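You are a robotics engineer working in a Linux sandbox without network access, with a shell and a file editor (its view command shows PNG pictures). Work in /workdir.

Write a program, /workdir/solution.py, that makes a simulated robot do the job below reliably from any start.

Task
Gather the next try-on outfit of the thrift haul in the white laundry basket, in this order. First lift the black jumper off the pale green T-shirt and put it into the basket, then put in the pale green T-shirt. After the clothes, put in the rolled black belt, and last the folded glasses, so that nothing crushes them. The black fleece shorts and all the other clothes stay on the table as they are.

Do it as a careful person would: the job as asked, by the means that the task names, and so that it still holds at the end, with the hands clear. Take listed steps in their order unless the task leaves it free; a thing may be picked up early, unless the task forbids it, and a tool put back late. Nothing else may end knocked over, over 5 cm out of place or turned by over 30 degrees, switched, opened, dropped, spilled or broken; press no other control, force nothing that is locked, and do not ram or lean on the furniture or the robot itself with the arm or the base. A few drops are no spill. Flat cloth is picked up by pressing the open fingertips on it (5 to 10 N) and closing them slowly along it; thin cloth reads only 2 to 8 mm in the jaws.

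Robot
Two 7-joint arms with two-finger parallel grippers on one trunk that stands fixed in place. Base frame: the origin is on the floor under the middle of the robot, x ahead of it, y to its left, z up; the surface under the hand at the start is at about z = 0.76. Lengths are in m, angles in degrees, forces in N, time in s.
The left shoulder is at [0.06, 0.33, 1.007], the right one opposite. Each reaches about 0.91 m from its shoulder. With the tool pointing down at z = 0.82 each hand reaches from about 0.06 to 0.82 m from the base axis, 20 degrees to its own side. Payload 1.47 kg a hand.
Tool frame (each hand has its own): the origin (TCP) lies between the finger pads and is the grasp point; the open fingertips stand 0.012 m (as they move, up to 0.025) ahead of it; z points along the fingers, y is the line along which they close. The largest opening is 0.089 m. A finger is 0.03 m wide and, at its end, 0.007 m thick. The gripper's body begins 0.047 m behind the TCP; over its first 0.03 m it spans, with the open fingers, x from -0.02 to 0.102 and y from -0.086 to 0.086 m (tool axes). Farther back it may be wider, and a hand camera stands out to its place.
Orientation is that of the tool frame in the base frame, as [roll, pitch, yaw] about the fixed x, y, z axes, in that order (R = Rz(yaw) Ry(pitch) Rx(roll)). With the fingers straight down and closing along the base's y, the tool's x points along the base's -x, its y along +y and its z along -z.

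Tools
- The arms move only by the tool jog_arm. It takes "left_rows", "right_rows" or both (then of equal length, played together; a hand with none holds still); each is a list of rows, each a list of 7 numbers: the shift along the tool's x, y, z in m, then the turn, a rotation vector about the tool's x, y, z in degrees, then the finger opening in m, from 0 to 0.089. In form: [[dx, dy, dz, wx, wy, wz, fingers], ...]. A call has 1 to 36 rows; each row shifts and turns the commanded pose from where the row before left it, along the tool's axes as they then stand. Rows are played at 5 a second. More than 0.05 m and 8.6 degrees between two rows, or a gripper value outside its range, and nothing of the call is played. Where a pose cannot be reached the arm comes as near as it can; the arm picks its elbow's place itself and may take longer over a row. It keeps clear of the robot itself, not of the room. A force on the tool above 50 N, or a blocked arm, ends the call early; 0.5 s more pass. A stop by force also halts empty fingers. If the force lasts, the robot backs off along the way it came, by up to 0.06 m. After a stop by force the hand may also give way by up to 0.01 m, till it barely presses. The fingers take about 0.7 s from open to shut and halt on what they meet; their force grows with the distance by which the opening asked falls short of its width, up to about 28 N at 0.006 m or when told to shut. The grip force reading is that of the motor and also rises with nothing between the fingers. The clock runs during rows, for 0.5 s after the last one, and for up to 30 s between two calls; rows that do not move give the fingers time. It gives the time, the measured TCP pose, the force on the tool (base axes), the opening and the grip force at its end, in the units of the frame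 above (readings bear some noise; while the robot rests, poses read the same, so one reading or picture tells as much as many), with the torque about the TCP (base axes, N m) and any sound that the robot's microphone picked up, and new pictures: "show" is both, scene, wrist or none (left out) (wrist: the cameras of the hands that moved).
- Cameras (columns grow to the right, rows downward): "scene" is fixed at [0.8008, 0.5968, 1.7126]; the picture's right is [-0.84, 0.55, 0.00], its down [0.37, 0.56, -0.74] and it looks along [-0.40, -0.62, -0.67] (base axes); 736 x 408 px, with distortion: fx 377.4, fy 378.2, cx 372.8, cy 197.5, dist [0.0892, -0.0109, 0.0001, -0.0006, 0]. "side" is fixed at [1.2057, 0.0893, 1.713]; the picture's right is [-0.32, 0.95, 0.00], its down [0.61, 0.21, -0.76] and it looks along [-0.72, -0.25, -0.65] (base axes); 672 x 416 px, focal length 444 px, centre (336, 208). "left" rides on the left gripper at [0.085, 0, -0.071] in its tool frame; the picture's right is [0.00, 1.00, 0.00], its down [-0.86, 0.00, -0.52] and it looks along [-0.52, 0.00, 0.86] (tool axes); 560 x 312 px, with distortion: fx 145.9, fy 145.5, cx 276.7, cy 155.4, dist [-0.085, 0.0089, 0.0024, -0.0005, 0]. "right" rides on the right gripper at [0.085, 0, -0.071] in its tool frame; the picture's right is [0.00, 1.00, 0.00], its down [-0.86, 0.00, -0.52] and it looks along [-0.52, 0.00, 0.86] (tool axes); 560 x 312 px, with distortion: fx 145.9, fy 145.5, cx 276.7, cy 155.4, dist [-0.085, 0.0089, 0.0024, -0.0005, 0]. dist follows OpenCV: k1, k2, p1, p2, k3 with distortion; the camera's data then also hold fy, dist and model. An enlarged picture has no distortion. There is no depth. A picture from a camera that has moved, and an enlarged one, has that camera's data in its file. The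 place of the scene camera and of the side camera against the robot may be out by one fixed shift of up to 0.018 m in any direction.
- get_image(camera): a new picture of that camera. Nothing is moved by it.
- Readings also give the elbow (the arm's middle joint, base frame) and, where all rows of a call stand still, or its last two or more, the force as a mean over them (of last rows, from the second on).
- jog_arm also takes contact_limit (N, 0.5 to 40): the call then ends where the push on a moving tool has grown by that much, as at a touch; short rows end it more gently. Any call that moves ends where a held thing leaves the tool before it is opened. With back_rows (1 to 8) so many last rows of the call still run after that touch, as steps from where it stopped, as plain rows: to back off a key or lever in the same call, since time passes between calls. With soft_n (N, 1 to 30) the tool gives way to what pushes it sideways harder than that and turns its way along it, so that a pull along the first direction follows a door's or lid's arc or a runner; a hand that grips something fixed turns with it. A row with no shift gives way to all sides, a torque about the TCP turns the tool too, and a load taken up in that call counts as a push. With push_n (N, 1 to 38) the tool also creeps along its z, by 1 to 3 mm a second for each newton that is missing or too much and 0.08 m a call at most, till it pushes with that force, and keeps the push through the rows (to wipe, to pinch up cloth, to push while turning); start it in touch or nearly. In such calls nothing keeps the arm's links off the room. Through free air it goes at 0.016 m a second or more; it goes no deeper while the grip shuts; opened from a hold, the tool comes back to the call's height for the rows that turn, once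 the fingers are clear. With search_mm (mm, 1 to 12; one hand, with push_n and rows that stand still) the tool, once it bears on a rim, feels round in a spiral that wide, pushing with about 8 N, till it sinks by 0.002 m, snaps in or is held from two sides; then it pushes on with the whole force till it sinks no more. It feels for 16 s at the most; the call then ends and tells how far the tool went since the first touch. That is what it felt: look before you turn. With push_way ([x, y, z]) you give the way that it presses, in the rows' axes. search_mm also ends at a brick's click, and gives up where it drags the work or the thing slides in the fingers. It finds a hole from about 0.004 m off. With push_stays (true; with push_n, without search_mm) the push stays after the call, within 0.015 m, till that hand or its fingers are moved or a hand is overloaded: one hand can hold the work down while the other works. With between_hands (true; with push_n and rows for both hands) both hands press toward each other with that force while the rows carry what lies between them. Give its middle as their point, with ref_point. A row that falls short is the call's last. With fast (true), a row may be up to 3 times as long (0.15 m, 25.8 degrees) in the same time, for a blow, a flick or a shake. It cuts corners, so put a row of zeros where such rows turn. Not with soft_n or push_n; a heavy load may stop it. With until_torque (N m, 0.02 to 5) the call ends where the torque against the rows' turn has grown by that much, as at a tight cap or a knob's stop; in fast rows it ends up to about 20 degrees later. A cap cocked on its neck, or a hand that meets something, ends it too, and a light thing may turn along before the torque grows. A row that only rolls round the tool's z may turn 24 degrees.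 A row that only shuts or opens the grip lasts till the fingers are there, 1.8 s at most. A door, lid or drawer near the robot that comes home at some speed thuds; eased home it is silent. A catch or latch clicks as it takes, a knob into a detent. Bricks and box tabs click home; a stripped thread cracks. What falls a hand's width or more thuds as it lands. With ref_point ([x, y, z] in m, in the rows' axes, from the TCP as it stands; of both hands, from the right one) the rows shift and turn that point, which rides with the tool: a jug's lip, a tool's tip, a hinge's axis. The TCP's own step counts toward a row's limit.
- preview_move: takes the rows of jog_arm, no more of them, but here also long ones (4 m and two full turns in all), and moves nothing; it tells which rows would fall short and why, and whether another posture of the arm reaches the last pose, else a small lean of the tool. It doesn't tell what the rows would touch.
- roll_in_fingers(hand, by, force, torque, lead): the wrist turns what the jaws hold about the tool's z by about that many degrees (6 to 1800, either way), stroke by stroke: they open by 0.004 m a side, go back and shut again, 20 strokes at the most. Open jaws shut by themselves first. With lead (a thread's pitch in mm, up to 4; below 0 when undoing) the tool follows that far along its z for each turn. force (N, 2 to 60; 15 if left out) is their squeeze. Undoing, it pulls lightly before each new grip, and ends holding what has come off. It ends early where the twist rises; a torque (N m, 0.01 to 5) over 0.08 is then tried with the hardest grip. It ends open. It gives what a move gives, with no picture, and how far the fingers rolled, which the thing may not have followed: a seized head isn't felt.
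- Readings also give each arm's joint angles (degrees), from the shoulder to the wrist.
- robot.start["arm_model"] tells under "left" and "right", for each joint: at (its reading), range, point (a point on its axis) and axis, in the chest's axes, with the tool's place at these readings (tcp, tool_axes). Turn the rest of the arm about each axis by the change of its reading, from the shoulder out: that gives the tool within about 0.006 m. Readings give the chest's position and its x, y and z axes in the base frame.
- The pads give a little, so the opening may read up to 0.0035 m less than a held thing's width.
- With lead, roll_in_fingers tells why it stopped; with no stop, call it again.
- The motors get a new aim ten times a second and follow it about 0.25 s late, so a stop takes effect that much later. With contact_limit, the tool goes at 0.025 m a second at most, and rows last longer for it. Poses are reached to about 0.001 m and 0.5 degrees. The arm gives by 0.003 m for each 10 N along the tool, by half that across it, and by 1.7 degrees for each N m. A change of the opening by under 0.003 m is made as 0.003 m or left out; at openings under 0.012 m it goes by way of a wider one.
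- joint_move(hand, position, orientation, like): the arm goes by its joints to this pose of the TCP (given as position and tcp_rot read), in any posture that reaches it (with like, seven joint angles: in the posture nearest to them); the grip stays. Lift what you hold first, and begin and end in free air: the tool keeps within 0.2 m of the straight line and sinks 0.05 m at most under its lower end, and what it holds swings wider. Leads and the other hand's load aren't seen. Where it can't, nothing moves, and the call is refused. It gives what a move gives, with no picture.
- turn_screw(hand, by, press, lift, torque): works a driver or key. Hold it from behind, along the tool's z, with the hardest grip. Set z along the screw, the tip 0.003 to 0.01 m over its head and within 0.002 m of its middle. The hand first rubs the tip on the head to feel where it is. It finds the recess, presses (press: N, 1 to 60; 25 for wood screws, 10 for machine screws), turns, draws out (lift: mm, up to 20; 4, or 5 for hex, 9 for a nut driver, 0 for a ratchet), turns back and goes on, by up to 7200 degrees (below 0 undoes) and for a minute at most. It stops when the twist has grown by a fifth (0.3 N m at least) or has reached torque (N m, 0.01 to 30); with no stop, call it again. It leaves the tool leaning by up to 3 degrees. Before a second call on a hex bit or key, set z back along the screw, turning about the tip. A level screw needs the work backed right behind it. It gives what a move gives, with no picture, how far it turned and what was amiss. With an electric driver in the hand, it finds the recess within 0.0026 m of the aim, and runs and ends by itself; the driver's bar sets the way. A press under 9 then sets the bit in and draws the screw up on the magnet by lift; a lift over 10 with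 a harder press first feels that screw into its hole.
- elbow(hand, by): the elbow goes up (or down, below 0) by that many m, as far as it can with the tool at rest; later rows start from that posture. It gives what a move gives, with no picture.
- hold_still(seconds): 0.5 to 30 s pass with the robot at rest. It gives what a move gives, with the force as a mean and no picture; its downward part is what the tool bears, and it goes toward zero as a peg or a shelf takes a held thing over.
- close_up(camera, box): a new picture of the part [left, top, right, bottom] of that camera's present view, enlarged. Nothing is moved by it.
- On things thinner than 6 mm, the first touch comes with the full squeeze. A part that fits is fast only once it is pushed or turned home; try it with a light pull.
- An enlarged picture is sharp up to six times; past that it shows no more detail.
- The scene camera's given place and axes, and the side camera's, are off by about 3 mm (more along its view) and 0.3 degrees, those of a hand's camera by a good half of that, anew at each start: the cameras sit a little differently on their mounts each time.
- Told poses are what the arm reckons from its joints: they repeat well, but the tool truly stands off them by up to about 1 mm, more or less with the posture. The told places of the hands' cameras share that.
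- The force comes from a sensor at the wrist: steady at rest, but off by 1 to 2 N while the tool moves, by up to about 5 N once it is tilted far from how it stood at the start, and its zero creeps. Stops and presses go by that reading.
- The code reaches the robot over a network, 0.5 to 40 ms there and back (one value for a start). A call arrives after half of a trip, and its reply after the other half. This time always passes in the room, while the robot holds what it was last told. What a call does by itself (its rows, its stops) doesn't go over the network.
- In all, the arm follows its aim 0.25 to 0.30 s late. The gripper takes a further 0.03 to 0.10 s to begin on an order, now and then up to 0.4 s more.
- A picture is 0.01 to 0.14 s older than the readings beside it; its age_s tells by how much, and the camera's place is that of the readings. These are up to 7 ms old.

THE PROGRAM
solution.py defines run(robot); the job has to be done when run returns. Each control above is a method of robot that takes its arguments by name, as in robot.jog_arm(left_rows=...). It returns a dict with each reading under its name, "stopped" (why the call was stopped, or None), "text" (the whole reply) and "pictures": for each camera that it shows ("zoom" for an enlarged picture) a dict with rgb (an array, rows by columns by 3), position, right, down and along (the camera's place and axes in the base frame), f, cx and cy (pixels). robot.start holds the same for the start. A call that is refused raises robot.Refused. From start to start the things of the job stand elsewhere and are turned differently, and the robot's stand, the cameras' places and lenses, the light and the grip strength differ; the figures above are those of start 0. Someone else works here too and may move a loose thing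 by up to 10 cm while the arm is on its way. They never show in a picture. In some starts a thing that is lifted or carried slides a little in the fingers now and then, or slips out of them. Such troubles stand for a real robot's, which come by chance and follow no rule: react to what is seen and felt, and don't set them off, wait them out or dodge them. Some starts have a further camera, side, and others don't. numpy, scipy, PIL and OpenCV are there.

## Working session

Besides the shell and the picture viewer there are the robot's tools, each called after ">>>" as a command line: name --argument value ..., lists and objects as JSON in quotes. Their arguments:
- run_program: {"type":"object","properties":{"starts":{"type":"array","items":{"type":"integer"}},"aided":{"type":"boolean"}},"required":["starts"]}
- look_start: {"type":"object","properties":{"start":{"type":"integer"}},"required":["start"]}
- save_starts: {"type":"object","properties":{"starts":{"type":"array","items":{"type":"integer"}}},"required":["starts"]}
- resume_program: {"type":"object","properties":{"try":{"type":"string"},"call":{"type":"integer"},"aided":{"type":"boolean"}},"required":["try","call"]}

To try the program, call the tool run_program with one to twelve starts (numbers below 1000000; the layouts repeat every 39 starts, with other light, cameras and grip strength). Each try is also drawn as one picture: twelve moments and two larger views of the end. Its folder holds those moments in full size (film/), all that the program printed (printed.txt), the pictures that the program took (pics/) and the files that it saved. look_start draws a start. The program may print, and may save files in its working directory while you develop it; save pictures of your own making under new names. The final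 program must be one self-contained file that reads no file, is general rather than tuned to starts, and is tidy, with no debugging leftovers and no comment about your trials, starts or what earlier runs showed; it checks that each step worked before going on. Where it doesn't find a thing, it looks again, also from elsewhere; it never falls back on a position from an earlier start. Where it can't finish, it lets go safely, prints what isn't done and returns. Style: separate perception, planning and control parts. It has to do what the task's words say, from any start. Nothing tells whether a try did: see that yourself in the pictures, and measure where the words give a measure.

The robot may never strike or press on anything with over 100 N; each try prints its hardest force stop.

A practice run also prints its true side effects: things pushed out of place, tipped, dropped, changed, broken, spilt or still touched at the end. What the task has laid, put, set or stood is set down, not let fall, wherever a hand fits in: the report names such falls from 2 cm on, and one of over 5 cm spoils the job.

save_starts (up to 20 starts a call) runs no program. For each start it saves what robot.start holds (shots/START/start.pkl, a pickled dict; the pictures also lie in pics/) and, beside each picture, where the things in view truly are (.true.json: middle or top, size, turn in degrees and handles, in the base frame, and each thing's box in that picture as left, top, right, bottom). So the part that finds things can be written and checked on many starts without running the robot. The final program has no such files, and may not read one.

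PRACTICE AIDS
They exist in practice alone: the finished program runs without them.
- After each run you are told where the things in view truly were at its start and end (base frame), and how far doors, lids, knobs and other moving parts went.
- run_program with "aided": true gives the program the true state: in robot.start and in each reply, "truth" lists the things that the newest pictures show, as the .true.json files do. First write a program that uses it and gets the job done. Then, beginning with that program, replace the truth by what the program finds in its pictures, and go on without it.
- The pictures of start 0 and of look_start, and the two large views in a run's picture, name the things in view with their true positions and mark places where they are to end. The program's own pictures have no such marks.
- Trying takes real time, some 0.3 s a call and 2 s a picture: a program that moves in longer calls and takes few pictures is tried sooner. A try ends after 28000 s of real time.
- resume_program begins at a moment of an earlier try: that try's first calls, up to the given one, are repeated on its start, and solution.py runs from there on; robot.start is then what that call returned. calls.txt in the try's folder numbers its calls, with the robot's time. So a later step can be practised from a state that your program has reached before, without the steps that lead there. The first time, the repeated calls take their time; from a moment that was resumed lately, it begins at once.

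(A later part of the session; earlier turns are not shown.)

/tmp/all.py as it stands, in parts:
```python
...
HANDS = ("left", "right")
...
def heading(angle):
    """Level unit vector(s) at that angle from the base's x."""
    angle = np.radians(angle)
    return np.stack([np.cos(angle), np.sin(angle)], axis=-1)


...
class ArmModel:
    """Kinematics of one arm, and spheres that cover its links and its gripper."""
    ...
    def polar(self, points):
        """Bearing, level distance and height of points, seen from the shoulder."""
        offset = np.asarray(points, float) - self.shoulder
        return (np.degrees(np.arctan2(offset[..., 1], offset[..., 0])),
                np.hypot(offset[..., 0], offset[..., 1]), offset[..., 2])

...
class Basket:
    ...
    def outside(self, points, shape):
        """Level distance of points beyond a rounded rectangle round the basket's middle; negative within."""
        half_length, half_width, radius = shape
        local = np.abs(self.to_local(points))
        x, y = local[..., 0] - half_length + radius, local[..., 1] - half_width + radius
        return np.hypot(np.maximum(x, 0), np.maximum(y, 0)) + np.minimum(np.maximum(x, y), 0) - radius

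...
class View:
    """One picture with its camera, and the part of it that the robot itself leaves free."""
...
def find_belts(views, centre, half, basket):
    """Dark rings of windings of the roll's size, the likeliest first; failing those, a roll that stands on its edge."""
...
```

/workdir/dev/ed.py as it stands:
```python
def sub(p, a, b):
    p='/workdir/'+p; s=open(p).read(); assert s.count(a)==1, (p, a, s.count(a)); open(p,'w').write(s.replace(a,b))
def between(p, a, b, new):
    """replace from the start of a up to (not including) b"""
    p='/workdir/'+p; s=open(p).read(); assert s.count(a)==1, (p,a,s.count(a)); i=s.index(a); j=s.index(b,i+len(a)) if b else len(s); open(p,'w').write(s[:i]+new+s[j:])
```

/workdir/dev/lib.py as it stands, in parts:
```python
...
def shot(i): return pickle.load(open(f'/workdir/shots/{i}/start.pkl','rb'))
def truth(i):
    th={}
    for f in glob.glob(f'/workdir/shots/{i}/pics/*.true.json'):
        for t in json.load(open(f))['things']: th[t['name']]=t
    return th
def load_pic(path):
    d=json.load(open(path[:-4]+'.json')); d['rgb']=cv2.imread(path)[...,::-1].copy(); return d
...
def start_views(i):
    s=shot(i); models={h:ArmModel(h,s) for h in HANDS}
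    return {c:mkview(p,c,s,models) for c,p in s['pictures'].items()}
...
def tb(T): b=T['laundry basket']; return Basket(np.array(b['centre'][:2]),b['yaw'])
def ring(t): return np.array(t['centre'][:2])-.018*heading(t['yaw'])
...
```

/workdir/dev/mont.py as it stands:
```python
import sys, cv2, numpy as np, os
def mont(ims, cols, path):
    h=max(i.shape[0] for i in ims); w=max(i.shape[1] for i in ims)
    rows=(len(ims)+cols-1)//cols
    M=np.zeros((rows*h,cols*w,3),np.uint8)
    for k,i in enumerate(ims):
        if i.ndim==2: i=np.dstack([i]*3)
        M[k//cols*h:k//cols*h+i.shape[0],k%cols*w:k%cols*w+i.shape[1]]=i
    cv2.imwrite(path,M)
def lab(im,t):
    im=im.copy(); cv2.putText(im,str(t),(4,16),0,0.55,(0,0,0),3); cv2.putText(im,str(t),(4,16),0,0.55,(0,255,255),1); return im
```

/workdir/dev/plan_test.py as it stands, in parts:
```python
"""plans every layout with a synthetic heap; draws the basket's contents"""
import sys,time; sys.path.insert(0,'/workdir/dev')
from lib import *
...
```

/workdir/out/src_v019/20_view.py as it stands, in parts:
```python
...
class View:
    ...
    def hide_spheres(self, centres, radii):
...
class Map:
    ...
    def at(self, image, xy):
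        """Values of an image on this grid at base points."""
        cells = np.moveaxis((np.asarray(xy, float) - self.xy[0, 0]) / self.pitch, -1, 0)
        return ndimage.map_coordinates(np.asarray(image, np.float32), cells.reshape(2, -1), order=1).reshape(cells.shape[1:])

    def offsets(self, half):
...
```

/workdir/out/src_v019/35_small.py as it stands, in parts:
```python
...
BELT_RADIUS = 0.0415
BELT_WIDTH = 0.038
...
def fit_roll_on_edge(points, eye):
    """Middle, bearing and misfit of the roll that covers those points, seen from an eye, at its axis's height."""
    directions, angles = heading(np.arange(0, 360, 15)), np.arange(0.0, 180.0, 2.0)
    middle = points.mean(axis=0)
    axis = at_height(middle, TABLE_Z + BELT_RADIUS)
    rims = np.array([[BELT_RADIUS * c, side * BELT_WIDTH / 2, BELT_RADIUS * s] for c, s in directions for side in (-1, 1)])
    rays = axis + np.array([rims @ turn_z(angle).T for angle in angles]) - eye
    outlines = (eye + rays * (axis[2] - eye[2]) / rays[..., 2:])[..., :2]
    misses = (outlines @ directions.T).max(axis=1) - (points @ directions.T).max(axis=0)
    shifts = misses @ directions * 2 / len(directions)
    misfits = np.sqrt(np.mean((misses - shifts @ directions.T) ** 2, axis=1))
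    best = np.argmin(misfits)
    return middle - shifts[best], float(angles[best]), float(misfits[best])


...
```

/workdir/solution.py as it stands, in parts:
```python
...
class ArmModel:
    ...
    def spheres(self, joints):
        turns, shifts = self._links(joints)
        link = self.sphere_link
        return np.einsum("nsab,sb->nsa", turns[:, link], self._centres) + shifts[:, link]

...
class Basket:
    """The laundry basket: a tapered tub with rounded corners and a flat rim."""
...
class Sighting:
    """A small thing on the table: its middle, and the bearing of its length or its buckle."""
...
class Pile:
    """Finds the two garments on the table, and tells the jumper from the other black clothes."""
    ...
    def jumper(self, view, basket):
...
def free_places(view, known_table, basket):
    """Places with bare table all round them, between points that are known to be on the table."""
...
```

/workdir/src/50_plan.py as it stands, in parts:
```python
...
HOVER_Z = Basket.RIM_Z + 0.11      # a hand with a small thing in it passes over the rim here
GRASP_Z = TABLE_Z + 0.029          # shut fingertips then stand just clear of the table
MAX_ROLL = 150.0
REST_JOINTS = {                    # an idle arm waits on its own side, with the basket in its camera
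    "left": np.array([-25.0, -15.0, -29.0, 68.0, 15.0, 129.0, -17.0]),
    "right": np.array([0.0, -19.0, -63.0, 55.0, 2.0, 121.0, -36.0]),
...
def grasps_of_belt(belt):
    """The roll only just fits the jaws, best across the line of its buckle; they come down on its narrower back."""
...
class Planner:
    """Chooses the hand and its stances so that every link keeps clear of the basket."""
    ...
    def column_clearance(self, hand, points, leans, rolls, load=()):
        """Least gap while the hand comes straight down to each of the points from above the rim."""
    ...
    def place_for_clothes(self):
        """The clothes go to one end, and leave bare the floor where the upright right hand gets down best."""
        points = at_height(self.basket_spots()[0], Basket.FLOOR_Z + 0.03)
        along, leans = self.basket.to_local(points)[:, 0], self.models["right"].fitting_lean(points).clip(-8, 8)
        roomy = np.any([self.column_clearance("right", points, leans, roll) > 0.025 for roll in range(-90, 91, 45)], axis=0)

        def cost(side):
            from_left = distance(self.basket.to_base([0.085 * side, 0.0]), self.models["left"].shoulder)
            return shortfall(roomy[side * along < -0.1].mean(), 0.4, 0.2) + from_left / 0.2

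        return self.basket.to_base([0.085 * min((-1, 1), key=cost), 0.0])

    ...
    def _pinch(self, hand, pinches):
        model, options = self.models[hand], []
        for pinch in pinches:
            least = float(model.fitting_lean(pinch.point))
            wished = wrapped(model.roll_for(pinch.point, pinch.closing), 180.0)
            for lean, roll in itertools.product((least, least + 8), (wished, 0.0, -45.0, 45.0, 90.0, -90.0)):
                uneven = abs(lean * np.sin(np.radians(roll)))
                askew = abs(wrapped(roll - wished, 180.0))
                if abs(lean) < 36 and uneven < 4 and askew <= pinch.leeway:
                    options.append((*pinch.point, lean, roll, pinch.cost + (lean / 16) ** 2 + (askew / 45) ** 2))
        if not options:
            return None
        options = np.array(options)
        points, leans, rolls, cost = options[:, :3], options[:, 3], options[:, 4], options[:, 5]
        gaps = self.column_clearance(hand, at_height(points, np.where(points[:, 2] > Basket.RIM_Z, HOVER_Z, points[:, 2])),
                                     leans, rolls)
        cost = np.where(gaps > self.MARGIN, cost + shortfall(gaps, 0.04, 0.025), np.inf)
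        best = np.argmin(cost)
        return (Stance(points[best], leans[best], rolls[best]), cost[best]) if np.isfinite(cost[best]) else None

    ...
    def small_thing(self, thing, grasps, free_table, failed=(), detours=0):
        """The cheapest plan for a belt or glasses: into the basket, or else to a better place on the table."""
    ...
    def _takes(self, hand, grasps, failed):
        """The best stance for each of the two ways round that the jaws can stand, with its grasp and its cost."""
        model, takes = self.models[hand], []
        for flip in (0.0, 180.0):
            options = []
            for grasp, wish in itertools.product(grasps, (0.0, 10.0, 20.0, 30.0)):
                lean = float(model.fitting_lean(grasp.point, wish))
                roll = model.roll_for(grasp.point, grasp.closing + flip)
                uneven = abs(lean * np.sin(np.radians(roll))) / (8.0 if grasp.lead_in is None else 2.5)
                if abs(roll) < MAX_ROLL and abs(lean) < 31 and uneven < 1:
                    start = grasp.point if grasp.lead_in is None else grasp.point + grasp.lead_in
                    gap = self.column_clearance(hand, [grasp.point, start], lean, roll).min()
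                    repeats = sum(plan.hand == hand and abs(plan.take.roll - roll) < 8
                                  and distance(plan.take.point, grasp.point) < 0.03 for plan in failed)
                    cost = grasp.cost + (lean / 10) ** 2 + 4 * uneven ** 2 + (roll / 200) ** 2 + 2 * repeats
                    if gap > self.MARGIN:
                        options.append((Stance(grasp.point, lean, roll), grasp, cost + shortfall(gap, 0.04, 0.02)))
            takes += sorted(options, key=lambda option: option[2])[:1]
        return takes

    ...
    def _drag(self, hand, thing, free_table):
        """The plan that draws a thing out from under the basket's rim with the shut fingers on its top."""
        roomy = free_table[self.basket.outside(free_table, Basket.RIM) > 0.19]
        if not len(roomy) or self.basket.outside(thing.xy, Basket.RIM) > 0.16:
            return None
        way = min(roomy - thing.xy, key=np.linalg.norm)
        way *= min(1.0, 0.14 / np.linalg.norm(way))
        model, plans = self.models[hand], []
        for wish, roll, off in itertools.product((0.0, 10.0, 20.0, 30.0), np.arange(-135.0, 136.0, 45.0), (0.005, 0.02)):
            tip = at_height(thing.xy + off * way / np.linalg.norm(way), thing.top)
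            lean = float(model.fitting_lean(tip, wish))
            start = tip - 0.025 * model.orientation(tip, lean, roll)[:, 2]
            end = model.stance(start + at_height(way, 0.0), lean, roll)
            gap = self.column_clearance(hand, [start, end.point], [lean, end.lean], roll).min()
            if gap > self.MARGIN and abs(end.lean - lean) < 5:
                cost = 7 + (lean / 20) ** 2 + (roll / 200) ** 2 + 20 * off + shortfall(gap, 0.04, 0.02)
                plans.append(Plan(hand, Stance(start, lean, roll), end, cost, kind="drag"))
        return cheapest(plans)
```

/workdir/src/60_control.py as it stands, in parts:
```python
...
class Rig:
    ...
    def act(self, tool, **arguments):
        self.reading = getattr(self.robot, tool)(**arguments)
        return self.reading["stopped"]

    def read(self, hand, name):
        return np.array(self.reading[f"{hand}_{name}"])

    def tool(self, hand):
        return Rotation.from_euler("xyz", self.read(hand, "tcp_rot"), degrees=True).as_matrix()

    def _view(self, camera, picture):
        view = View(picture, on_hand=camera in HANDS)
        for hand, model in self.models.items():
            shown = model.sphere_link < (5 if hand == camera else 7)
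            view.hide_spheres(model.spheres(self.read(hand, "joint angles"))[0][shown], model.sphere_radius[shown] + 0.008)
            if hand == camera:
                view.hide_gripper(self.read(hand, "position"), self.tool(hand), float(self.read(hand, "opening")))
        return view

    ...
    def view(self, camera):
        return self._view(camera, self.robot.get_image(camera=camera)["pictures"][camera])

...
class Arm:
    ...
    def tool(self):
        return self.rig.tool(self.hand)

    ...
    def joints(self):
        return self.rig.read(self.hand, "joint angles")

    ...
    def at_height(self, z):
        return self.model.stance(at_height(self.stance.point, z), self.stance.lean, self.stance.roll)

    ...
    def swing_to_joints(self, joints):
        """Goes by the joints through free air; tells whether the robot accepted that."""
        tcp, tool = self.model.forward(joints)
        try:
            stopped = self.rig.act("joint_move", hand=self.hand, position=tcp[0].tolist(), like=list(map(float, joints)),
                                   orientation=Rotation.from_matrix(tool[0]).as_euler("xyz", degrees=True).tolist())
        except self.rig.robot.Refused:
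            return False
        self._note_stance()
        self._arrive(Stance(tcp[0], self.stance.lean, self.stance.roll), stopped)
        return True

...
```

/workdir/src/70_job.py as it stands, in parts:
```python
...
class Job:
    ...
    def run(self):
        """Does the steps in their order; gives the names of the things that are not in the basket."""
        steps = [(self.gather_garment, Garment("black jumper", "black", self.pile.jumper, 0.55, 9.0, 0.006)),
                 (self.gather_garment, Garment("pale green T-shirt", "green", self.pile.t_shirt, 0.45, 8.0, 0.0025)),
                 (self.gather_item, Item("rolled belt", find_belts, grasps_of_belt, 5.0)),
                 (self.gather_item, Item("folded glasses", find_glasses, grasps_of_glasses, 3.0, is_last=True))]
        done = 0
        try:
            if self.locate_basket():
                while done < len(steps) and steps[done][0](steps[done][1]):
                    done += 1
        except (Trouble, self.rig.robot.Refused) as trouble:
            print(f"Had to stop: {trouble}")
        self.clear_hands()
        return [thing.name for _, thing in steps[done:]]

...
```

```bash
cd /workdir && python3 - <<'E'
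import sys; sys.path.insert(0,'/workdir/dev')
from ed import *
sub('src/20_view.py','''        return ndimage.map_coordinates(np.asarray(image, np.float32), cells.reshape(2, -1), order=1).reshape(cells.shape[1:])
''','''        values = ndimage.map_coordinates(np.asarray(image, np.float32), cells.reshape(2, -1), order=1)
        return values.reshape(cells.shape[1:])
''')
sub('src/35_small.py','''    rims = np.array([[BELT_RADIUS * c, side * BELT_WIDTH / 2, BELT_RADIUS * s] for c, s in directions for side in (-1, 1)])
''','''    rims = np.array([[x, side * BELT_WIDTH / 2, z] for x, z in BELT_RADIUS * directions for side in (-1, 1)])
''')
sub('src/50_plan.py','''        roomy = np.any([self.column_clearance("right", points, leans, roll) > 0.025 for roll in range(-90, 91, 45)], axis=0)
''','''        gaps = [self.column_clearance("right", points, leans, roll) for roll in range(-90, 91, 45)]
        roomy = np.max(gaps, axis=0) > 0.025
''')
sub('src/50_plan.py','''        gaps = self.column_clearance(hand, at_height(points, np.where(points[:, 2] > Basket.RIM_Z, HOVER_Z, points[:, 2])),
                                     leans, rolls)
''','''        lowest_clear = np.where(points[:, 2] > Basket.RIM_Z, HOVER_Z, points[:, 2])
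        gaps = self.column_clearance(hand, at_height(points, lowest_clear), leans, rolls)
''')
sub('src/50_plan.py','itertools.product((0.0, 10.0, 20.0, 30.0), np.arange(-135.0, 136.0, 45.0), (0.005, 0.02))','itertools.product(LEANS, np.arange(-135.0, 136.0, 45.0), (0.005, 0.02))')
sub('src/50_plan.py','itertools.product(grasps, (0.0, 10.0, 20.0, 30.0))','itertools.product(grasps, LEANS)')
sub('src/50_plan.py','''MAX_ROLL = 150.0
''','''MAX_ROLL = 150.0
LEANS = (0.0, 10.0, 20.0, 30.0)
''')
sub('src/60_control.py','''            shown = model.sphere_link < (5 if hand == camera else 7)
            view.hide_spheres(model.spheres(self.read(hand, "joint angles"))[0][shown], model.sphere_radius[shown] + 0.008)
''','''            centres = model.spheres(self.read(hand, "joint angles"))[0]
            shown = model.sphere_link < (5 if hand == camera else 7)
            view.hide_spheres(centres[shown], model.sphere_radius[shown] + 0.008)
''')
between('src/60_control.py','''        try:
            stopped = self.rig.act("joint_move"''','''        except self.rig.robot.Refused''','''        orientation = Rotation.from_matrix(tool[0]).as_euler("xyz", degrees=True)
        try:
            stopped = self.rig.act("joint_move", hand=self.hand, position=tcp[0].tolist(),
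                                   orientation=orientation.tolist(), like=joints.tolist())
''')
E
awk 'length>120{print FILENAME": "FNR": "$0}' src/*.py; python3 dev/plan_test.py 0 6 13 27 38 | cut -c1-110; python3 - <<'E'
import sys
sys.path.insert(0,'/workdir/dev')
from lib import *
for i in (0,13,26):
    V=start_views(i); T=truth(i); B=tb(T); p=Pile(); p.jumper(V['left'],B); th=Sighting(ring(T['rolled belt']),0.)
    print(len(free_places(V['left'],th,p.outline,B)))
E
cp -r src out/src_v022; cat src/*.py > solution.py; python3 -c "import ast;ast.parse(open('solution.py').read())"
```

```text
0 l e[10  1] p[9 0] c0.0 | l>4.2 r2.1 ov5 | l>4.0 r0.1 ov-3 0.4s
6 r e[-9  0] p[-9  0] c0.0 | l>5.1 r1.7 ov4 | l>4.2 r0.5 ov-4 0.5s
13 l e[-9  0] p[-9  0] c0.0 | lD7.7 l1.5 ov4 | l2.1 ov4 0.6s
27 l e[10  1] p[9 0] c0.0 | lD7.3 r2.1 ov5 | l>4.1 r0.6 ov-3 0.5s
38 r e[0 0] p[6 0] c3.5 | r2.7 ov4 | l>4.1 r2.0 ov4 0.3s
0
0
18
```

```bash
cd /workdir && python3 - <<'E'
import sys; sys.path.insert(0,'/workdir/dev')
from ed import *
sub('src/70_job.py','''        except (Trouble, self.rig.robot.Refused) as trouble:
            print(f"Had to stop: {trouble}")
''','''        except Exception as error:    # whatever ends the job, the hands have to let go safely
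            print(f"Had to stop: {error!r}")
''')
E
cp src/* out/src_v022/; cat src/*.py > solution.py; python3 -c "import ast;ast.parse(open('solution.py').read())"; md5sum solution.py
```

```text
895930c02843532bfc5052d7cc5b0996  solution.py
```

>>> run_program --starts '[100,101,102,103,104,105,106,107,108,109,110,111]'

```text
start 100: the program ran to its end; ended at 383 s after 245 calls; force stops 0; side effects: none; picture: runs/022_start100/film.png
truly, at the start (base frame, m): black jumper middle [0.657, 0.172, 0.787], its own corners (two of the hem, then the upper outer ends) [[0.67, 0.233, 0.787], [0.651, 0.248, 0.788], [0.475, 0.265, 0.775], [0.867, 0.246, 0.767]], the middle of its top edge [0.676, 0.279, 0.789], 37% lying open; laundry basket middle [0.424, -0.424, 0.895], turned -99.0 degrees; pale green T-shirt middle [0.609, 0.23, 0.769], its own corners (two of the hem, then the upper outer ends) [[0.762, 0.168, 0.762], [0.766, 0.173, 0.763], [0.708, 0.163, 0.764], [0.705, 0.161, 0.766]], the middle of its top edge [0.725, 0.372, 0.781], 33% lying open; rolled belt middle [0.395, -0.019, 0.779], turned -88.0 degrees; folded glasses middle [0.468, 0.428, 0.781], turned 10.0 degrees
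truly, at the end (base frame, m): black jumper middle [0.433, -0.349, 0.798], its own corners (two of the hem, then the upper outer ends) [[0.571, -0.332, 0.778], [0.439, -0.327, 0.806], [0.431, -0.236, 0.778], [0.534, -0.335, 0.795]], the middle of its top edge [0.487, -0.291, 0.79], 22% lying open; laundry basket middle [0.425, -0.424, 0.895], turned -99.0 degrees; pale green T-shirt middle [0.438, -0.263, 0.858], its own corners (two of the hem, then the upper outer ends) [[0.416, -0.265, 0.816], [0.431, -0.346, 0.853], [0.414, -0.326, 0.847], [0.374, -0.352, 0.865]], the middle of its top edge [0.511, -0.419, 0.84], 21% lying open; rolled belt middle [0.358, -0.475, 0.784], turned -148.0 degrees; folded glasses middle [0.408, -0.555, 0.79], turned 27.0 degrees
All four things are in the basket.

start 101: the program ran to its end; ended at 228 s after 132 calls; force stops 0; side effects: none; picture: runs/022_start101/film.png
truly, at the start (base frame, m): black jumper middle [0.607, 0.122, 0.787], its own corners (two of the hem, then the upper outer ends) [[0.62, 0.183, 0.787], [0.601, 0.198, 0.788], [0.425, 0.215, 0.775], [0.817, 0.195, 0.767]], the middle of its top edge [0.626, 0.229, 0.789], 37% lying open; laundry basket middle [0.39, -0.412, 0.895], turned -97.0 degrees; pale green T-shirt middle [0.559, 0.18, 0.769], its own corners (two of the hem, then the upper outer ends) [[0.712, 0.118, 0.762], [0.716, 0.122, 0.763], [0.658, 0.113, 0.764], [0.655, 0.11, 0.766]], the middle of its top edge [0.675, 0.322, 0.781], 33% lying open; rolled belt middle [0.298, 0.06, 0.779], turned 13.0 degrees; folded glasses middle [0.285, 0.223, 0.781], turned 84.0 degrees
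truly, at the end (base frame, m): black jumper middle [0.387, -0.353, 0.803], its own corners (two of the hem, then the upper outer ends) [[0.416, -0.328, 0.795], [0.414, -0.316, 0.793], [0.386, -0.225, 0.771], [0.486, -0.376, 0.766]], the middle of its top edge [0.431, -0.303, 0.784], 21% lying open; laundry basket middle [0.39, -0.412, 0.895], turned -97.0 degrees; pale green T-shirt middle [0.459, -0.294, 0.827], its own corners (two of the hem, then the upper outer ends) [[0.362, -0.34, 0.854], [0.425, -0.267, 0.829], [0.415, -0.426, 0.86], [0.405, -0.335, 0.851]], the middle of its top edge [0.477, -0.359, 0.828], 21% lying open; rolled belt middle [0.459, -0.382, 0.863], turned -65.0 degrees; folded glasses middle [0.384, -0.531, 0.785], turned -53.0 degrees
All four things are in the basket.

start 102: the program ran to its end; ended at 323 s after 194 calls; force stops 0; side effects: none; picture: runs/022_start102/film.png
truly, at the start (base frame, m): black jumper middle [0.607, 0.222, 0.787], its own corners (two of the hem, then the upper outer ends) [[0.62, 0.283, 0.787], [0.601, 0.298, 0.788], [0.425, 0.315, 0.775], [0.817, 0.295, 0.767]], the middle of its top edge [0.626, 0.329, 0.789], 37% lying open; laundry basket middle [0.395, -0.414, 0.895], turned 84.0 degrees; pale green T-shirt middle [0.559, 0.28, 0.769], its own corners (two of the hem, then the upper outer ends) [[0.712, 0.218, 0.762], [0.716, 0.222, 0.763], [0.658, 0.213, 0.764], [0.655, 0.21, 0.766]], the middle of its top edge [0.675, 0.422, 0.781], 33% lying open; rolled belt middle [0.371, 0.01, 0.779], turned -76.0 degrees; folded glasses middle [0.325, 0.366, 0.781], turned -104.0 degrees
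truly, at the end (base frame, m): black jumper middle [0.406, -0.325, 0.797], its own corners (two of the hem, then the upper outer ends) [[0.479, -0.298, 0.779], [0.458, -0.277, 0.779], [0.417, -0.213, 0.773], [0.51, -0.328, 0.768]], the middle of its top edge [0.473, -0.278, 0.766], 23% lying open; laundry basket middle [0.395, -0.414, 0.895], turned 84.0 degrees; pale green T-shirt middle [0.456, -0.312, 0.857], its own corners (two of the hem, then the upper outer ends) [[0.415, -0.287, 0.842], [0.5, -0.387, 0.821], [0.371, -0.42, 0.891], [0.378, -0.337, 0.873]], the middle of its top edge [0.524, -0.378, 0.864], 22% lying open; rolled belt middle [0.431, -0.489, 0.797], turned -58.0 degrees; folded glasses middle [0.363, -0.552, 0.785], turned 125.0 degrees
All four things are in the basket.

start 103: the program ran to its end; ended at 343 s after 209 calls; force stops 0; side effects: none; picture: runs/022_start103/film.png
truly, at the start (base frame, m): black jumper middle [0.607, 0.172, 0.787], its own corners (two of the hem, then the upper outer ends) [[0.62, 0.233, 0.787], [0.601, 0.248, 0.788], [0.425, 0.265, 0.775], [0.817, 0.245, 0.767]], the middle of its top edge [0.626, 0.279, 0.789], 37% lying open; laundry basket middle [0.523, -0.283, 0.895], turned -175.0 degrees; pale green T-shirt middle [0.559, 0.23, 0.769], its own corners (two of the hem, then the upper outer ends) [[0.712, 0.168, 0.762], [0.716, 0.172, 0.763], [0.658, 0.163, 0.764], [0.655, 0.16, 0.766]], the middle of its top edge [0.675, 0.372, 0.781], 33% lying open; rolled belt middle [0.245, 0.185, 0.779], turned 1.0 degrees; folded glasses middle [0.241, 0.345, 0.781], turned -86.0 degrees
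truly, at the end (base frame, m): black jumper middle [0.436, -0.292, 0.802], its own corners (two of the hem, then the upper outer ends) [[0.491, -0.248, 0.791], [0.465, -0.238, 0.784], [0.409, -0.186, 0.78], [0.569, -0.308, 0.766]], the middle of its top edge [0.478, -0.241, 0.768], 23% lying open; laundry basket middle [0.523, -0.283, 0.895], turned -175.0 degrees; pale green T-shirt middle [0.475, -0.241, 0.853], its own corners (two of the hem, then the upper outer ends) [[0.409, -0.241, 0.844], [0.556, -0.237, 0.784], [0.518, -0.313, 0.829], [0.428, -0.292, 0.866]], the middle of its top edge [0.581, -0.304, 0.872], 23% lying open; rolled belt middle [0.631, -0.329, 0.783], turned -139.0 degrees; folded glasses middle [0.649, -0.214, 0.785], turned -28.0 degrees
All four things are in the basket.

start 104: the program ran to its end; ended at 227 s after 135 calls; force stops 0; side effects: none; picture: runs/022_start104/film.png
truly, at the start (base frame, m): black jumper middle [0.757, 0.022, 0.787], its own corners (two of the hem, then the upper outer ends) [[0.77, 0.083, 0.787], [0.751, 0.099, 0.788], [0.575, 0.115, 0.775], [0.967, 0.096, 0.767]], the middle of its top edge [0.776, 0.129, 0.789], 37% lying open; laundry basket middle [0.632, -0.579, 0.895], turned -98.0 degrees; pale green T-shirt middle [0.709, 0.081, 0.769], its own corners (two of the hem, then the upper outer ends) [[0.862, 0.018, 0.762], [0.866, 0.023, 0.763], [0.808, 0.013, 0.764], [0.805, 0.011, 0.766]], the middle of its top edge [0.825, 0.222, 0.781], 33% lying open; rolled belt middle [0.418, -0.054, 0.779], turned -4.0 degrees; folded glasses middle [0.412, 0.174, 0.781], turned 44.0 degrees
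truly, at the end (base frame, m): black jumper middle [0.607, -0.677, 0.803], its own corners (two of the hem, then the upper outer ends) [[0.586, -0.745, 0.767], [0.59, -0.631, 0.81], [0.526, -0.546, 0.766], [0.722, -0.681, 0.768]], the middle of its top edge [0.642, -0.603, 0.795], 21% lying open; laundry basket middle [0.632, -0.579, 0.895], turned -98.0 degrees; pale green T-shirt middle [0.656, -0.612, 0.849], its own corners (two of the hem, then the upper outer ends) [[0.575, -0.55, 0.821], [0.671, -0.589, 0.78], [0.731, -0.643, 0.802], [0.62, -0.692, 0.862]], the middle of its top edge [0.751, -0.681, 0.881], 24% lying open; rolled belt middle [0.703, -0.437, 0.783], turned 30.0 degrees; folded glasses middle [0.691, -0.442, 0.821], turned -50.0 degrees
All four things are in the basket.

start 105: the program ran to its end; ended at 297 s after 174 calls; force stops 0; side effects: none; picture: runs/022_start105/film.png
truly, at the start (base frame, m): black jumper middle [0.657, 0.122, 0.787], its own corners (two of the hem, then the upper outer ends) [[0.67, 0.183, 0.787], [0.651, 0.198, 0.788], [0.475, 0.215, 0.775], [0.867, 0.196, 0.767]], the middle of its top edge [0.676, 0.229, 0.789], 37% lying open; laundry basket middle [0.455, -0.355, 0.895], turned 97.0 degrees; pale green T-shirt middle [0.609, 0.18, 0.769], its own corners (two of the hem, then the upper outer ends) [[0.762, 0.118, 0.762], [0.766, 0.123, 0.763], [0.708, 0.113, 0.764], [0.705, 0.111, 0.766]], the middle of its top edge [0.725, 0.322, 0.781], 33% lying open; rolled belt middle [0.322, 0.039, 0.779], turned 156.0 degrees; folded glasses middle [0.321, 0.346, 0.781], turned -54.0 degrees
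truly, at the end (base frame, m): black jumper middle [0.444, -0.287, 0.803], its own corners (two of the hem, then the upper outer ends) [[0.449, -0.254, 0.782], [0.455, -0.245, 0.787], [0.454, -0.159, 0.766], [0.533, -0.284, 0.767]], the middle of its top edge [0.462, -0.249, 0.782], 22% lying open; laundry basket middle [0.455, -0.355, 0.895], turned 97.0 degrees; pale green T-shirt middle [0.499, -0.229, 0.845], its own corners (two of the hem, then the upper outer ends) [[0.463, -0.176, 0.836], [0.476, -0.248, 0.832], [0.561, -0.353, 0.825], [0.434, -0.256, 0.857]], the middle of its top edge [0.544, -0.339, 0.875], 21% lying open; rolled belt middle [0.45, -0.484, 0.783], turned -139.0 degrees; folded glasses middle [0.476, -0.47, 0.821], turned -38.0 degrees
All four things are in the basket.

start 106: the program ran to its end; ended at 504 s after 476 calls; force stops 0; side effects: none; picture: runs/022_start106/film.png
truly, at the start (base frame, m): black jumper middle [0.707, -0.028, 0.787], its own corners (two of the hem, then the upper outer ends) [[0.72, 0.033, 0.787], [0.701, 0.049, 0.788], [0.525, 0.065, 0.775], [0.917, 0.046, 0.767]], the middle of its top edge [0.726, 0.079, 0.789], 37% lying open; laundry basket middle [0.526, -0.666, 0.895], turned 95.0 degrees; pale green T-shirt middle [0.659, 0.031, 0.769], its own corners (two of the hem, then the upper outer ends) [[0.812, -0.032, 0.762], [0.816, -0.027, 0.763], [0.759, -0.037, 0.764], [0.755, -0.039, 0.766]], the middle of its top edge [0.775, 0.172, 0.781], 33% lying open; rolled belt middle [0.363, -0.159, 0.779], turned 161.0 degrees; folded glasses middle [0.384, 0.274, 0.781], turned -6.0 degrees
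truly, at the end (base frame, m): black jumper middle [0.516, -0.584, 0.806], its own corners (two of the hem, then the upper outer ends) [[0.53, -0.682, 0.767], [0.584, -0.53, 0.805], [0.476, -0.475, 0.766], [0.623, -0.558, 0.766]], the middle of its top edge [0.573, -0.508, 0.809], 20% lying open; laundry basket middle [0.526, -0.666, 0.895], turned 95.0 degrees; pale green T-shirt middle [0.522, -0.532, 0.867], its own corners (two of the hem, then the upper outer ends) [[0.42, -0.477, 0.787], [0.528, -0.478, 0.766], [0.507, -0.688, 0.866], [0.504, -0.589, 0.891]], the middle of its top edge [0.638, -0.617, 0.884], 23% lying open; rolled belt middle [0.629, -0.4, 0.779], turned -32.0 degrees; folded glasses middle [0.384, 0.274, 0.781], turned -6.0 degrees
Not in the basket: rolled belt, folded glasses.

start 107: the program ran to its end; ended at 329 s after 197 calls; force stops 0; side effects: none; picture: runs/022_start107/film.png
truly, at the start (base frame, m): black jumper middle [0.657, 0.222, 0.787], its own corners (two of the hem, then the upper outer ends) [[0.67, 0.283, 0.787], [0.651, 0.298, 0.788], [0.475, 0.315, 0.775], [0.867, 0.295, 0.767]], the middle of its top edge [0.676, 0.329, 0.789], 37% lying open; laundry basket middle [0.48, -0.302, 0.895], turned 176.0 degrees; pale green T-shirt middle [0.609, 0.28, 0.769], its own corners (two of the hem, then the upper outer ends) [[0.762, 0.218, 0.762], [0.766, 0.222, 0.763], [0.708, 0.213, 0.764], [0.705, 0.21, 0.766]], the middle of its top edge [0.725, 0.422, 0.781], 33% lying open; rolled belt middle [0.364, 0.151, 0.779], turned 87.0 degrees; folded glasses middle [0.278, 0.441, 0.781], turned 90.0 degrees
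truly, at the end (base frame, m): black jumper middle [0.374, -0.29, 0.804], its own corners (two of the hem, then the upper outer ends) [[0.444, -0.279, 0.802], [0.422, -0.27, 0.807], [0.373, -0.208, 0.766], [0.488, -0.316, 0.772]], the middle of its top edge [0.48, -0.253, 0.777], 21% lying open; laundry basket middle [0.48, -0.302, 0.895], turned 176.0 degrees; pale green T-shirt middle [0.385, -0.239, 0.871], its own corners (two of the hem, then the upper outer ends) [[0.399, -0.206, 0.794], [0.372, -0.232, 0.845], [0.309, -0.283, 0.861], [0.319, -0.343, 0.874]], the middle of its top edge [0.401, -0.369, 0.832], 20% lying open; rolled belt middle [0.547, -0.366, 0.783], turned -142.0 degrees; folded glasses middle [0.623, -0.263, 0.785], turned -53.0 degrees
All four things are in the basket.

start 108: the program ran to its end; ended at 319 s after 195 calls; force stops 0; side effects: none; picture: runs/022_start108/film.png
truly, at the start (base frame, m): black jumper middle [0.607, 0.172, 0.787], its own corners (two of the hem, then the upper outer ends) [[0.62, 0.233, 0.787], [0.601, 0.248, 0.788], [0.425, 0.265, 0.775], [0.817, 0.246, 0.767]], the middle of its top edge [0.626, 0.279, 0.789], 37% lying open; laundry basket middle [0.401, -0.346, 0.895], turned 85.0 degrees; pale green T-shirt middle [0.559, 0.23, 0.769], its own corners (two of the hem, then the upper outer ends) [[0.712, 0.168, 0.762], [0.716, 0.173, 0.763], [0.658, 0.163, 0.764], [0.655, 0.161, 0.766]], the middle of its top edge [0.675, 0.372, 0.781], 33% lying open; rolled belt middle [0.259, 0.203, 0.779], turned 72.0 degrees; folded glasses middle [0.302, 0.423, 0.781], turned -27.0 degrees
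truly, at the end (base frame, m): black jumper middle [0.4, -0.261, 0.801], its own corners (two of the hem, then the upper outer ends) [[0.451, -0.255, 0.817], [0.434, -0.245, 0.816], [0.399, -0.189, 0.775], [0.525, -0.358, 0.785]], the middle of its top edge [0.448, -0.24, 0.815], 21% lying open; laundry basket middle [0.401, -0.346, 0.895], turned 85.0 degrees; pale green T-shirt middle [0.406, -0.261, 0.867], its own corners (two of the hem, then the upper outer ends) [[0.422, -0.191, 0.842], [0.416, -0.259, 0.845], [0.541, -0.261, 0.847], [0.361, -0.283, 0.912]], the middle of its top edge [0.477, -0.345, 0.845], 22% lying open; rolled belt middle [0.351, -0.439, 0.783], turned -111.0 degrees; folded glasses middle [0.434, -0.49, 0.785], turned -142.0 degrees
All four things are in the basket.

start 109: the simulator could not run this start; take another

start 110: the program ran to its end; ended at 316 s after 194 calls; force stops 0; side effects: none; picture: runs/022_start110/film.png
truly, at the start (base frame, m): black jumper middle [0.607, 0.072, 0.787], its own corners (two of the hem, then the upper outer ends) [[0.62, 0.133, 0.787], [0.601, 0.148, 0.788], [0.425, 0.165, 0.775], [0.817, 0.146, 0.767]], the middle of its top edge [0.626, 0.179, 0.789], 37% lying open; laundry basket middle [0.376, -0.4, 0.895], turned 85.0 degrees; pale green T-shirt middle [0.559, 0.13, 0.769], its own corners (two of the hem, then the upper outer ends) [[0.712, 0.068, 0.762], [0.716, 0.073, 0.763], [0.658, 0.063, 0.764], [0.655, 0.061, 0.766]], the middle of its top edge [0.675, 0.272, 0.781], 33% lying open; rolled belt middle [0.239, 0.007, 0.779], turned -93.0 degrees; folded glasses middle [0.385, 0.307, 0.781], turned -177.0 degrees
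truly, at the end (base frame, m): black jumper middle [0.382, -0.308, 0.806], its own corners (two of the hem, then the upper outer ends) [[0.44, -0.303, 0.815], [0.423, -0.281, 0.811], [0.361, -0.208, 0.767], [0.472, -0.291, 0.766]], the middle of its top edge [0.449, -0.278, 0.79], 20% lying open; laundry basket middle [0.376, -0.4, 0.895], turned 85.0 degrees; pale green T-shirt middle [0.441, -0.281, 0.847], its own corners (two of the hem, then the upper outer ends) [[0.367, -0.271, 0.86], [0.438, -0.218, 0.765], [0.491, -0.446, 0.861], [0.379, -0.302, 0.873]], the middle of its top edge [0.453, -0.356, 0.88], 24% lying open; rolled belt middle [0.369, -0.469, 0.783], turned -117.0 degrees; folded glasses middle [0.416, -0.537, 0.785], turned -130.0 degrees
All four things are in the basket.

start 111: the program ran to its end; ended at 254 s after 146 calls; force stops 0; side effects: none; picture: runs/022_start111/film.png
truly, at the start (base frame, m): black jumper middle [0.607, 0.172, 0.787], its own corners (two of the hem, then the upper outer ends) [[0.62, 0.233, 0.787], [0.601, 0.248, 0.788], [0.425, 0.265, 0.775], [0.817, 0.246, 0.767]], the middle of its top edge [0.626, 0.279, 0.789], 37% lying open; laundry basket middle [0.455, -0.321, 0.895], turned 174.0 degrees; pale green T-shirt middle [0.559, 0.23, 0.769], its own corners (two of the hem, then the upper outer ends) [[0.712, 0.168, 0.762], [0.716, 0.173, 0.763], [0.658, 0.163, 0.764], [0.655, 0.161, 0.766]], the middle of its top edge [0.675, 0.372, 0.781], 33% lying open; rolled belt middle [0.25, 0.074, 0.779], turned 175.0 degrees; folded glasses middle [0.265, 0.215, 0.781], turned 63.0 degrees
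truly, at the end (base frame, m): black jumper middle [0.364, -0.314, 0.8], its own corners (two of the hem, then the upper outer ends) [[0.408, -0.279, 0.781], [0.378, -0.266, 0.767], [0.337, -0.193, 0.766], [0.492, -0.322, 0.772]], the middle of its top edge [0.432, -0.211, 0.767], 22% lying open; laundry basket middle [0.455, -0.321, 0.895], turned 174.0 degrees; pale green T-shirt middle [0.397, -0.291, 0.86], its own corners (two of the hem, then the upper outer ends) [[0.329, -0.292, 0.858], [0.437, -0.238, 0.777], [0.301, -0.381, 0.905], [0.305, -0.326, 0.879]], the middle of its top edge [0.458, -0.385, 0.879], 21% lying open; rolled belt middle [0.524, -0.385, 0.783], turned -146.0 degrees; folded glasses middle [0.601, -0.292, 0.785], turned -56.0 degrees
All four things are in the basket.
```

```bash
cd /workdir; ls runs/022_start106 | head; sed -n 70,76p runs/022_start106/calls.txt | cut -c1-250; for d in runs/022_*; do echo $d $(grep -c "left the tool" $d/calls.txt); done
```

```text
calls.txt
film
film.png
pics
printed.txt
solution.py
70 131.7 s joint_move
71 131.7 s get_image
72 132.3 s get_image
73 132.3 s close_up
74 132.4 s close_up
75 136.5 s joint_move
76 138.9 s joint_move
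runs/022_start100 0
runs/022_start101 0
runs/022_start102 0
runs/022_start103 0
runs/022_start104 0
runs/022_start105 0
runs/022_start106 0
runs/022_start107 0
runs/022_start108 0
runs/022_start110 0
runs/022_start111 0
```

View /workdir/runs/022_start106/film.png

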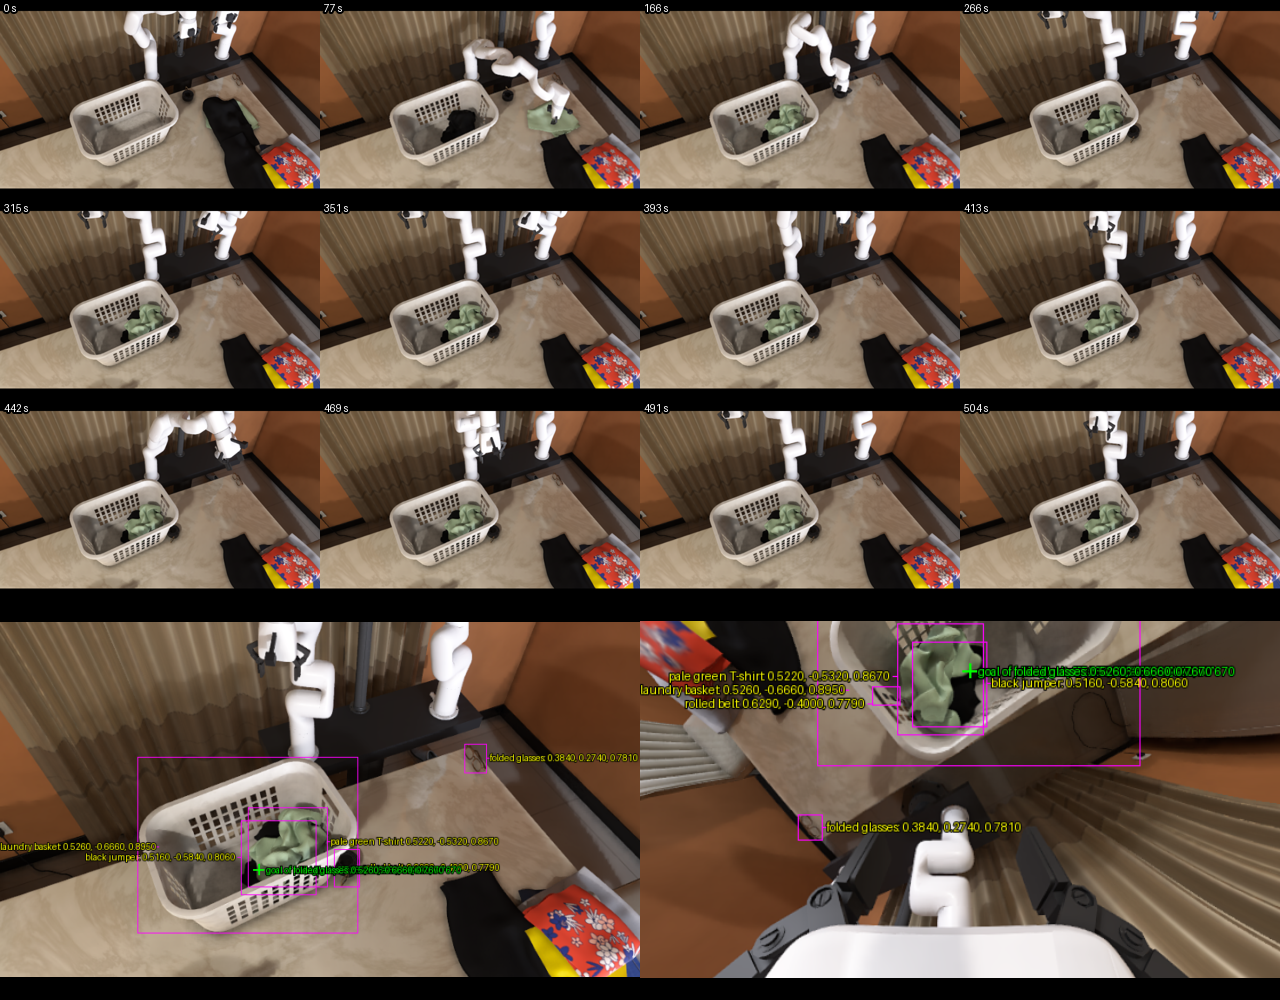

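```bash
cd /workdir && for d in runs/022_*; do echo -n "$d:$(grep -c hold_still $d/calls.txt) "; done; echo; grep -n hold_still runs/022_start106/calls.txt; ls runs/022_start106/pics | sed -n 1,400p | grep png | tr '\n' ' ' | cut -c1-900; echo; python3 - <<'E'
import sys
sys.path.insert(0,'/workdir/dev')
from lib import *
s=shot(28); T=truth(28); M={h:ArmModel(h,s) for h in HANDS}; B=tb(T); P=Planner(M,B)
class Fake:
    def depth(s,l): return np.zeros(np.shape(l)[:-1])
P.contents=Fake()
xy=np.array([.629,-.4])-.018*heading(-32.); th=Sighting(xy,-32.,period=360.)
print(xy,B.outside(xy,Basket.RIM),B.outside(xy,Basket.FLOOR),[M[h].polar(at_height(xy,.8)) for h in HANDS])
free=np.mgrid[.45:.7:.02,-.25:.1:.02].reshape(2,-1).T; free=free[B.outside(free,Basket.RIM)>.1]
print(P.small_thing(th,grasps_of_belt(th),free))
E
```

```text
runs/022_start100:8 runs/022_start101:4 runs/022_start102:6 runs/022_start103:7 runs/022_start104:4 runs/022_start105:4 runs/022_start106:3 runs/022_start107:6 runs/022_start108:6 runs/022_start110:6 runs/022_start111:4 
29:29 52.5 s hold_still
58:58 116.7 s hold_still
105:105 176.8 s hold_still
000_left.png 000_right.png 000_scene.png 000_side.png 005_left.png 006_right.png 007_scene.png 008_side.png 012_right.png 022_left.png 023_right.png 024_scene.png 025_side.png 026_scene.png 032_scene.png 042_scene.png 043_right.png 048_left.png 053_right.png 063_scene.png 070_scene.png 080_scene.png 081_right.png 084_scene.png 085_right.png 088_scene.png 089_left.png 090_zoom.png 091_zoom.png 096_right.png 097_zoom.png 099_right.png 104_scene.png 105_right.png 106_zoom.png 107_zoom.png 110_right.png 111_zoom.png 114_right.png 131_scene.png 132_right.png 133_zoom.png 134_zoom.png 137_scene.png 138_left.png 139_zoom.png 140_zoom.png 143_scene.png 144_left.png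 145_zoom.png 146_zoom.png 150_scene.png 151_right.png 152_zoom.png 153_zoom.png 156_scene.png 157_left.png 158_zoom.png 159_zoom.png 162_scene.png 163_left.png 164_zoom.png 165_zoom.png 169_scene.png 170_right.png 171_zoom.png 172_zoo

[ 0.61373513 -0.39046145] -0.021422665942025743 0.046490193070639896 [(np.float64(-52.4558541901155), np.float64(0.9085331503125137), array(-0.2071)), (np.float64(-6.222238555808996), np.float64(0.5569159424320348), array(-0.2071))]
None
```

```bash
cd /workdir && sed -n 96,112p runs/022_start106/calls.txt | tr '\n' ';'; echo; python3 - <<'E'
import sys
sys.path.insert(0,'/workdir/dev')
from lib import *
B=tb(truth(28)); fs=sorted(glob.glob('runs/022_start106/pics/*.png')); ims=[]
for i,f in enumerate(fs):
    n=int(os.path.basename(f)[:3])
    if 130<n<185 and ('left' in f or 'right' in f):
        V=[View(load_pic(x)) for x in fs[i:i+3]]
        r=find_belts(V,np.array([.55,-.25]),.45,B); print(n,f[-9:-4],V[0].position.round(2),[(s.xy.round(3).tolist(),round(s.angle),round(s.score,2)) for s in r])
        ims.append(lab(cv2.imread(f),str(n)))
mont(ims[:6],3,'out/a.png')
E
```

```text
96 161.3 s jog_arm;97 163.1 s jog_arm;98 164.2 s jog_arm;99 166.4 s jog_arm;100 167.5 s jog_arm;101 169.1 s jog_arm;102 171.8 s jog_arm;103 174.0 s jog_arm;104 175.5 s joint_move;105 176.8 s hold_still;106 178.6 s jog_arm;107 180.6 s joint_move;108 181.7 s jog_arm;109 181.7 s get_image;110 182.2 s get_image;111 182.2 s close_up;112 182.3 s close_up;
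132 right [ 0.56 -0.36  1.43] []
138 _left [0.42 0.14 1.43] []
144 _left [ 0.44 -0.16  1.45] [([0.615, -0.388], 330, 0.5)]
151 right [ 0.57 -0.38  1.43] []
157 _left [0.42 0.14 1.43] []
163 _left [ 0.44 -0.17  1.45] [([0.615, -0.388], 328, 0.55)]
170 right [ 0.57 -0.38  1.43] []
176 _left [0.42 0.14 1.43] []
182 _left [ 0.45 -0.17  1.44] [([0.616, -0.389], 330, 0.55)]
```

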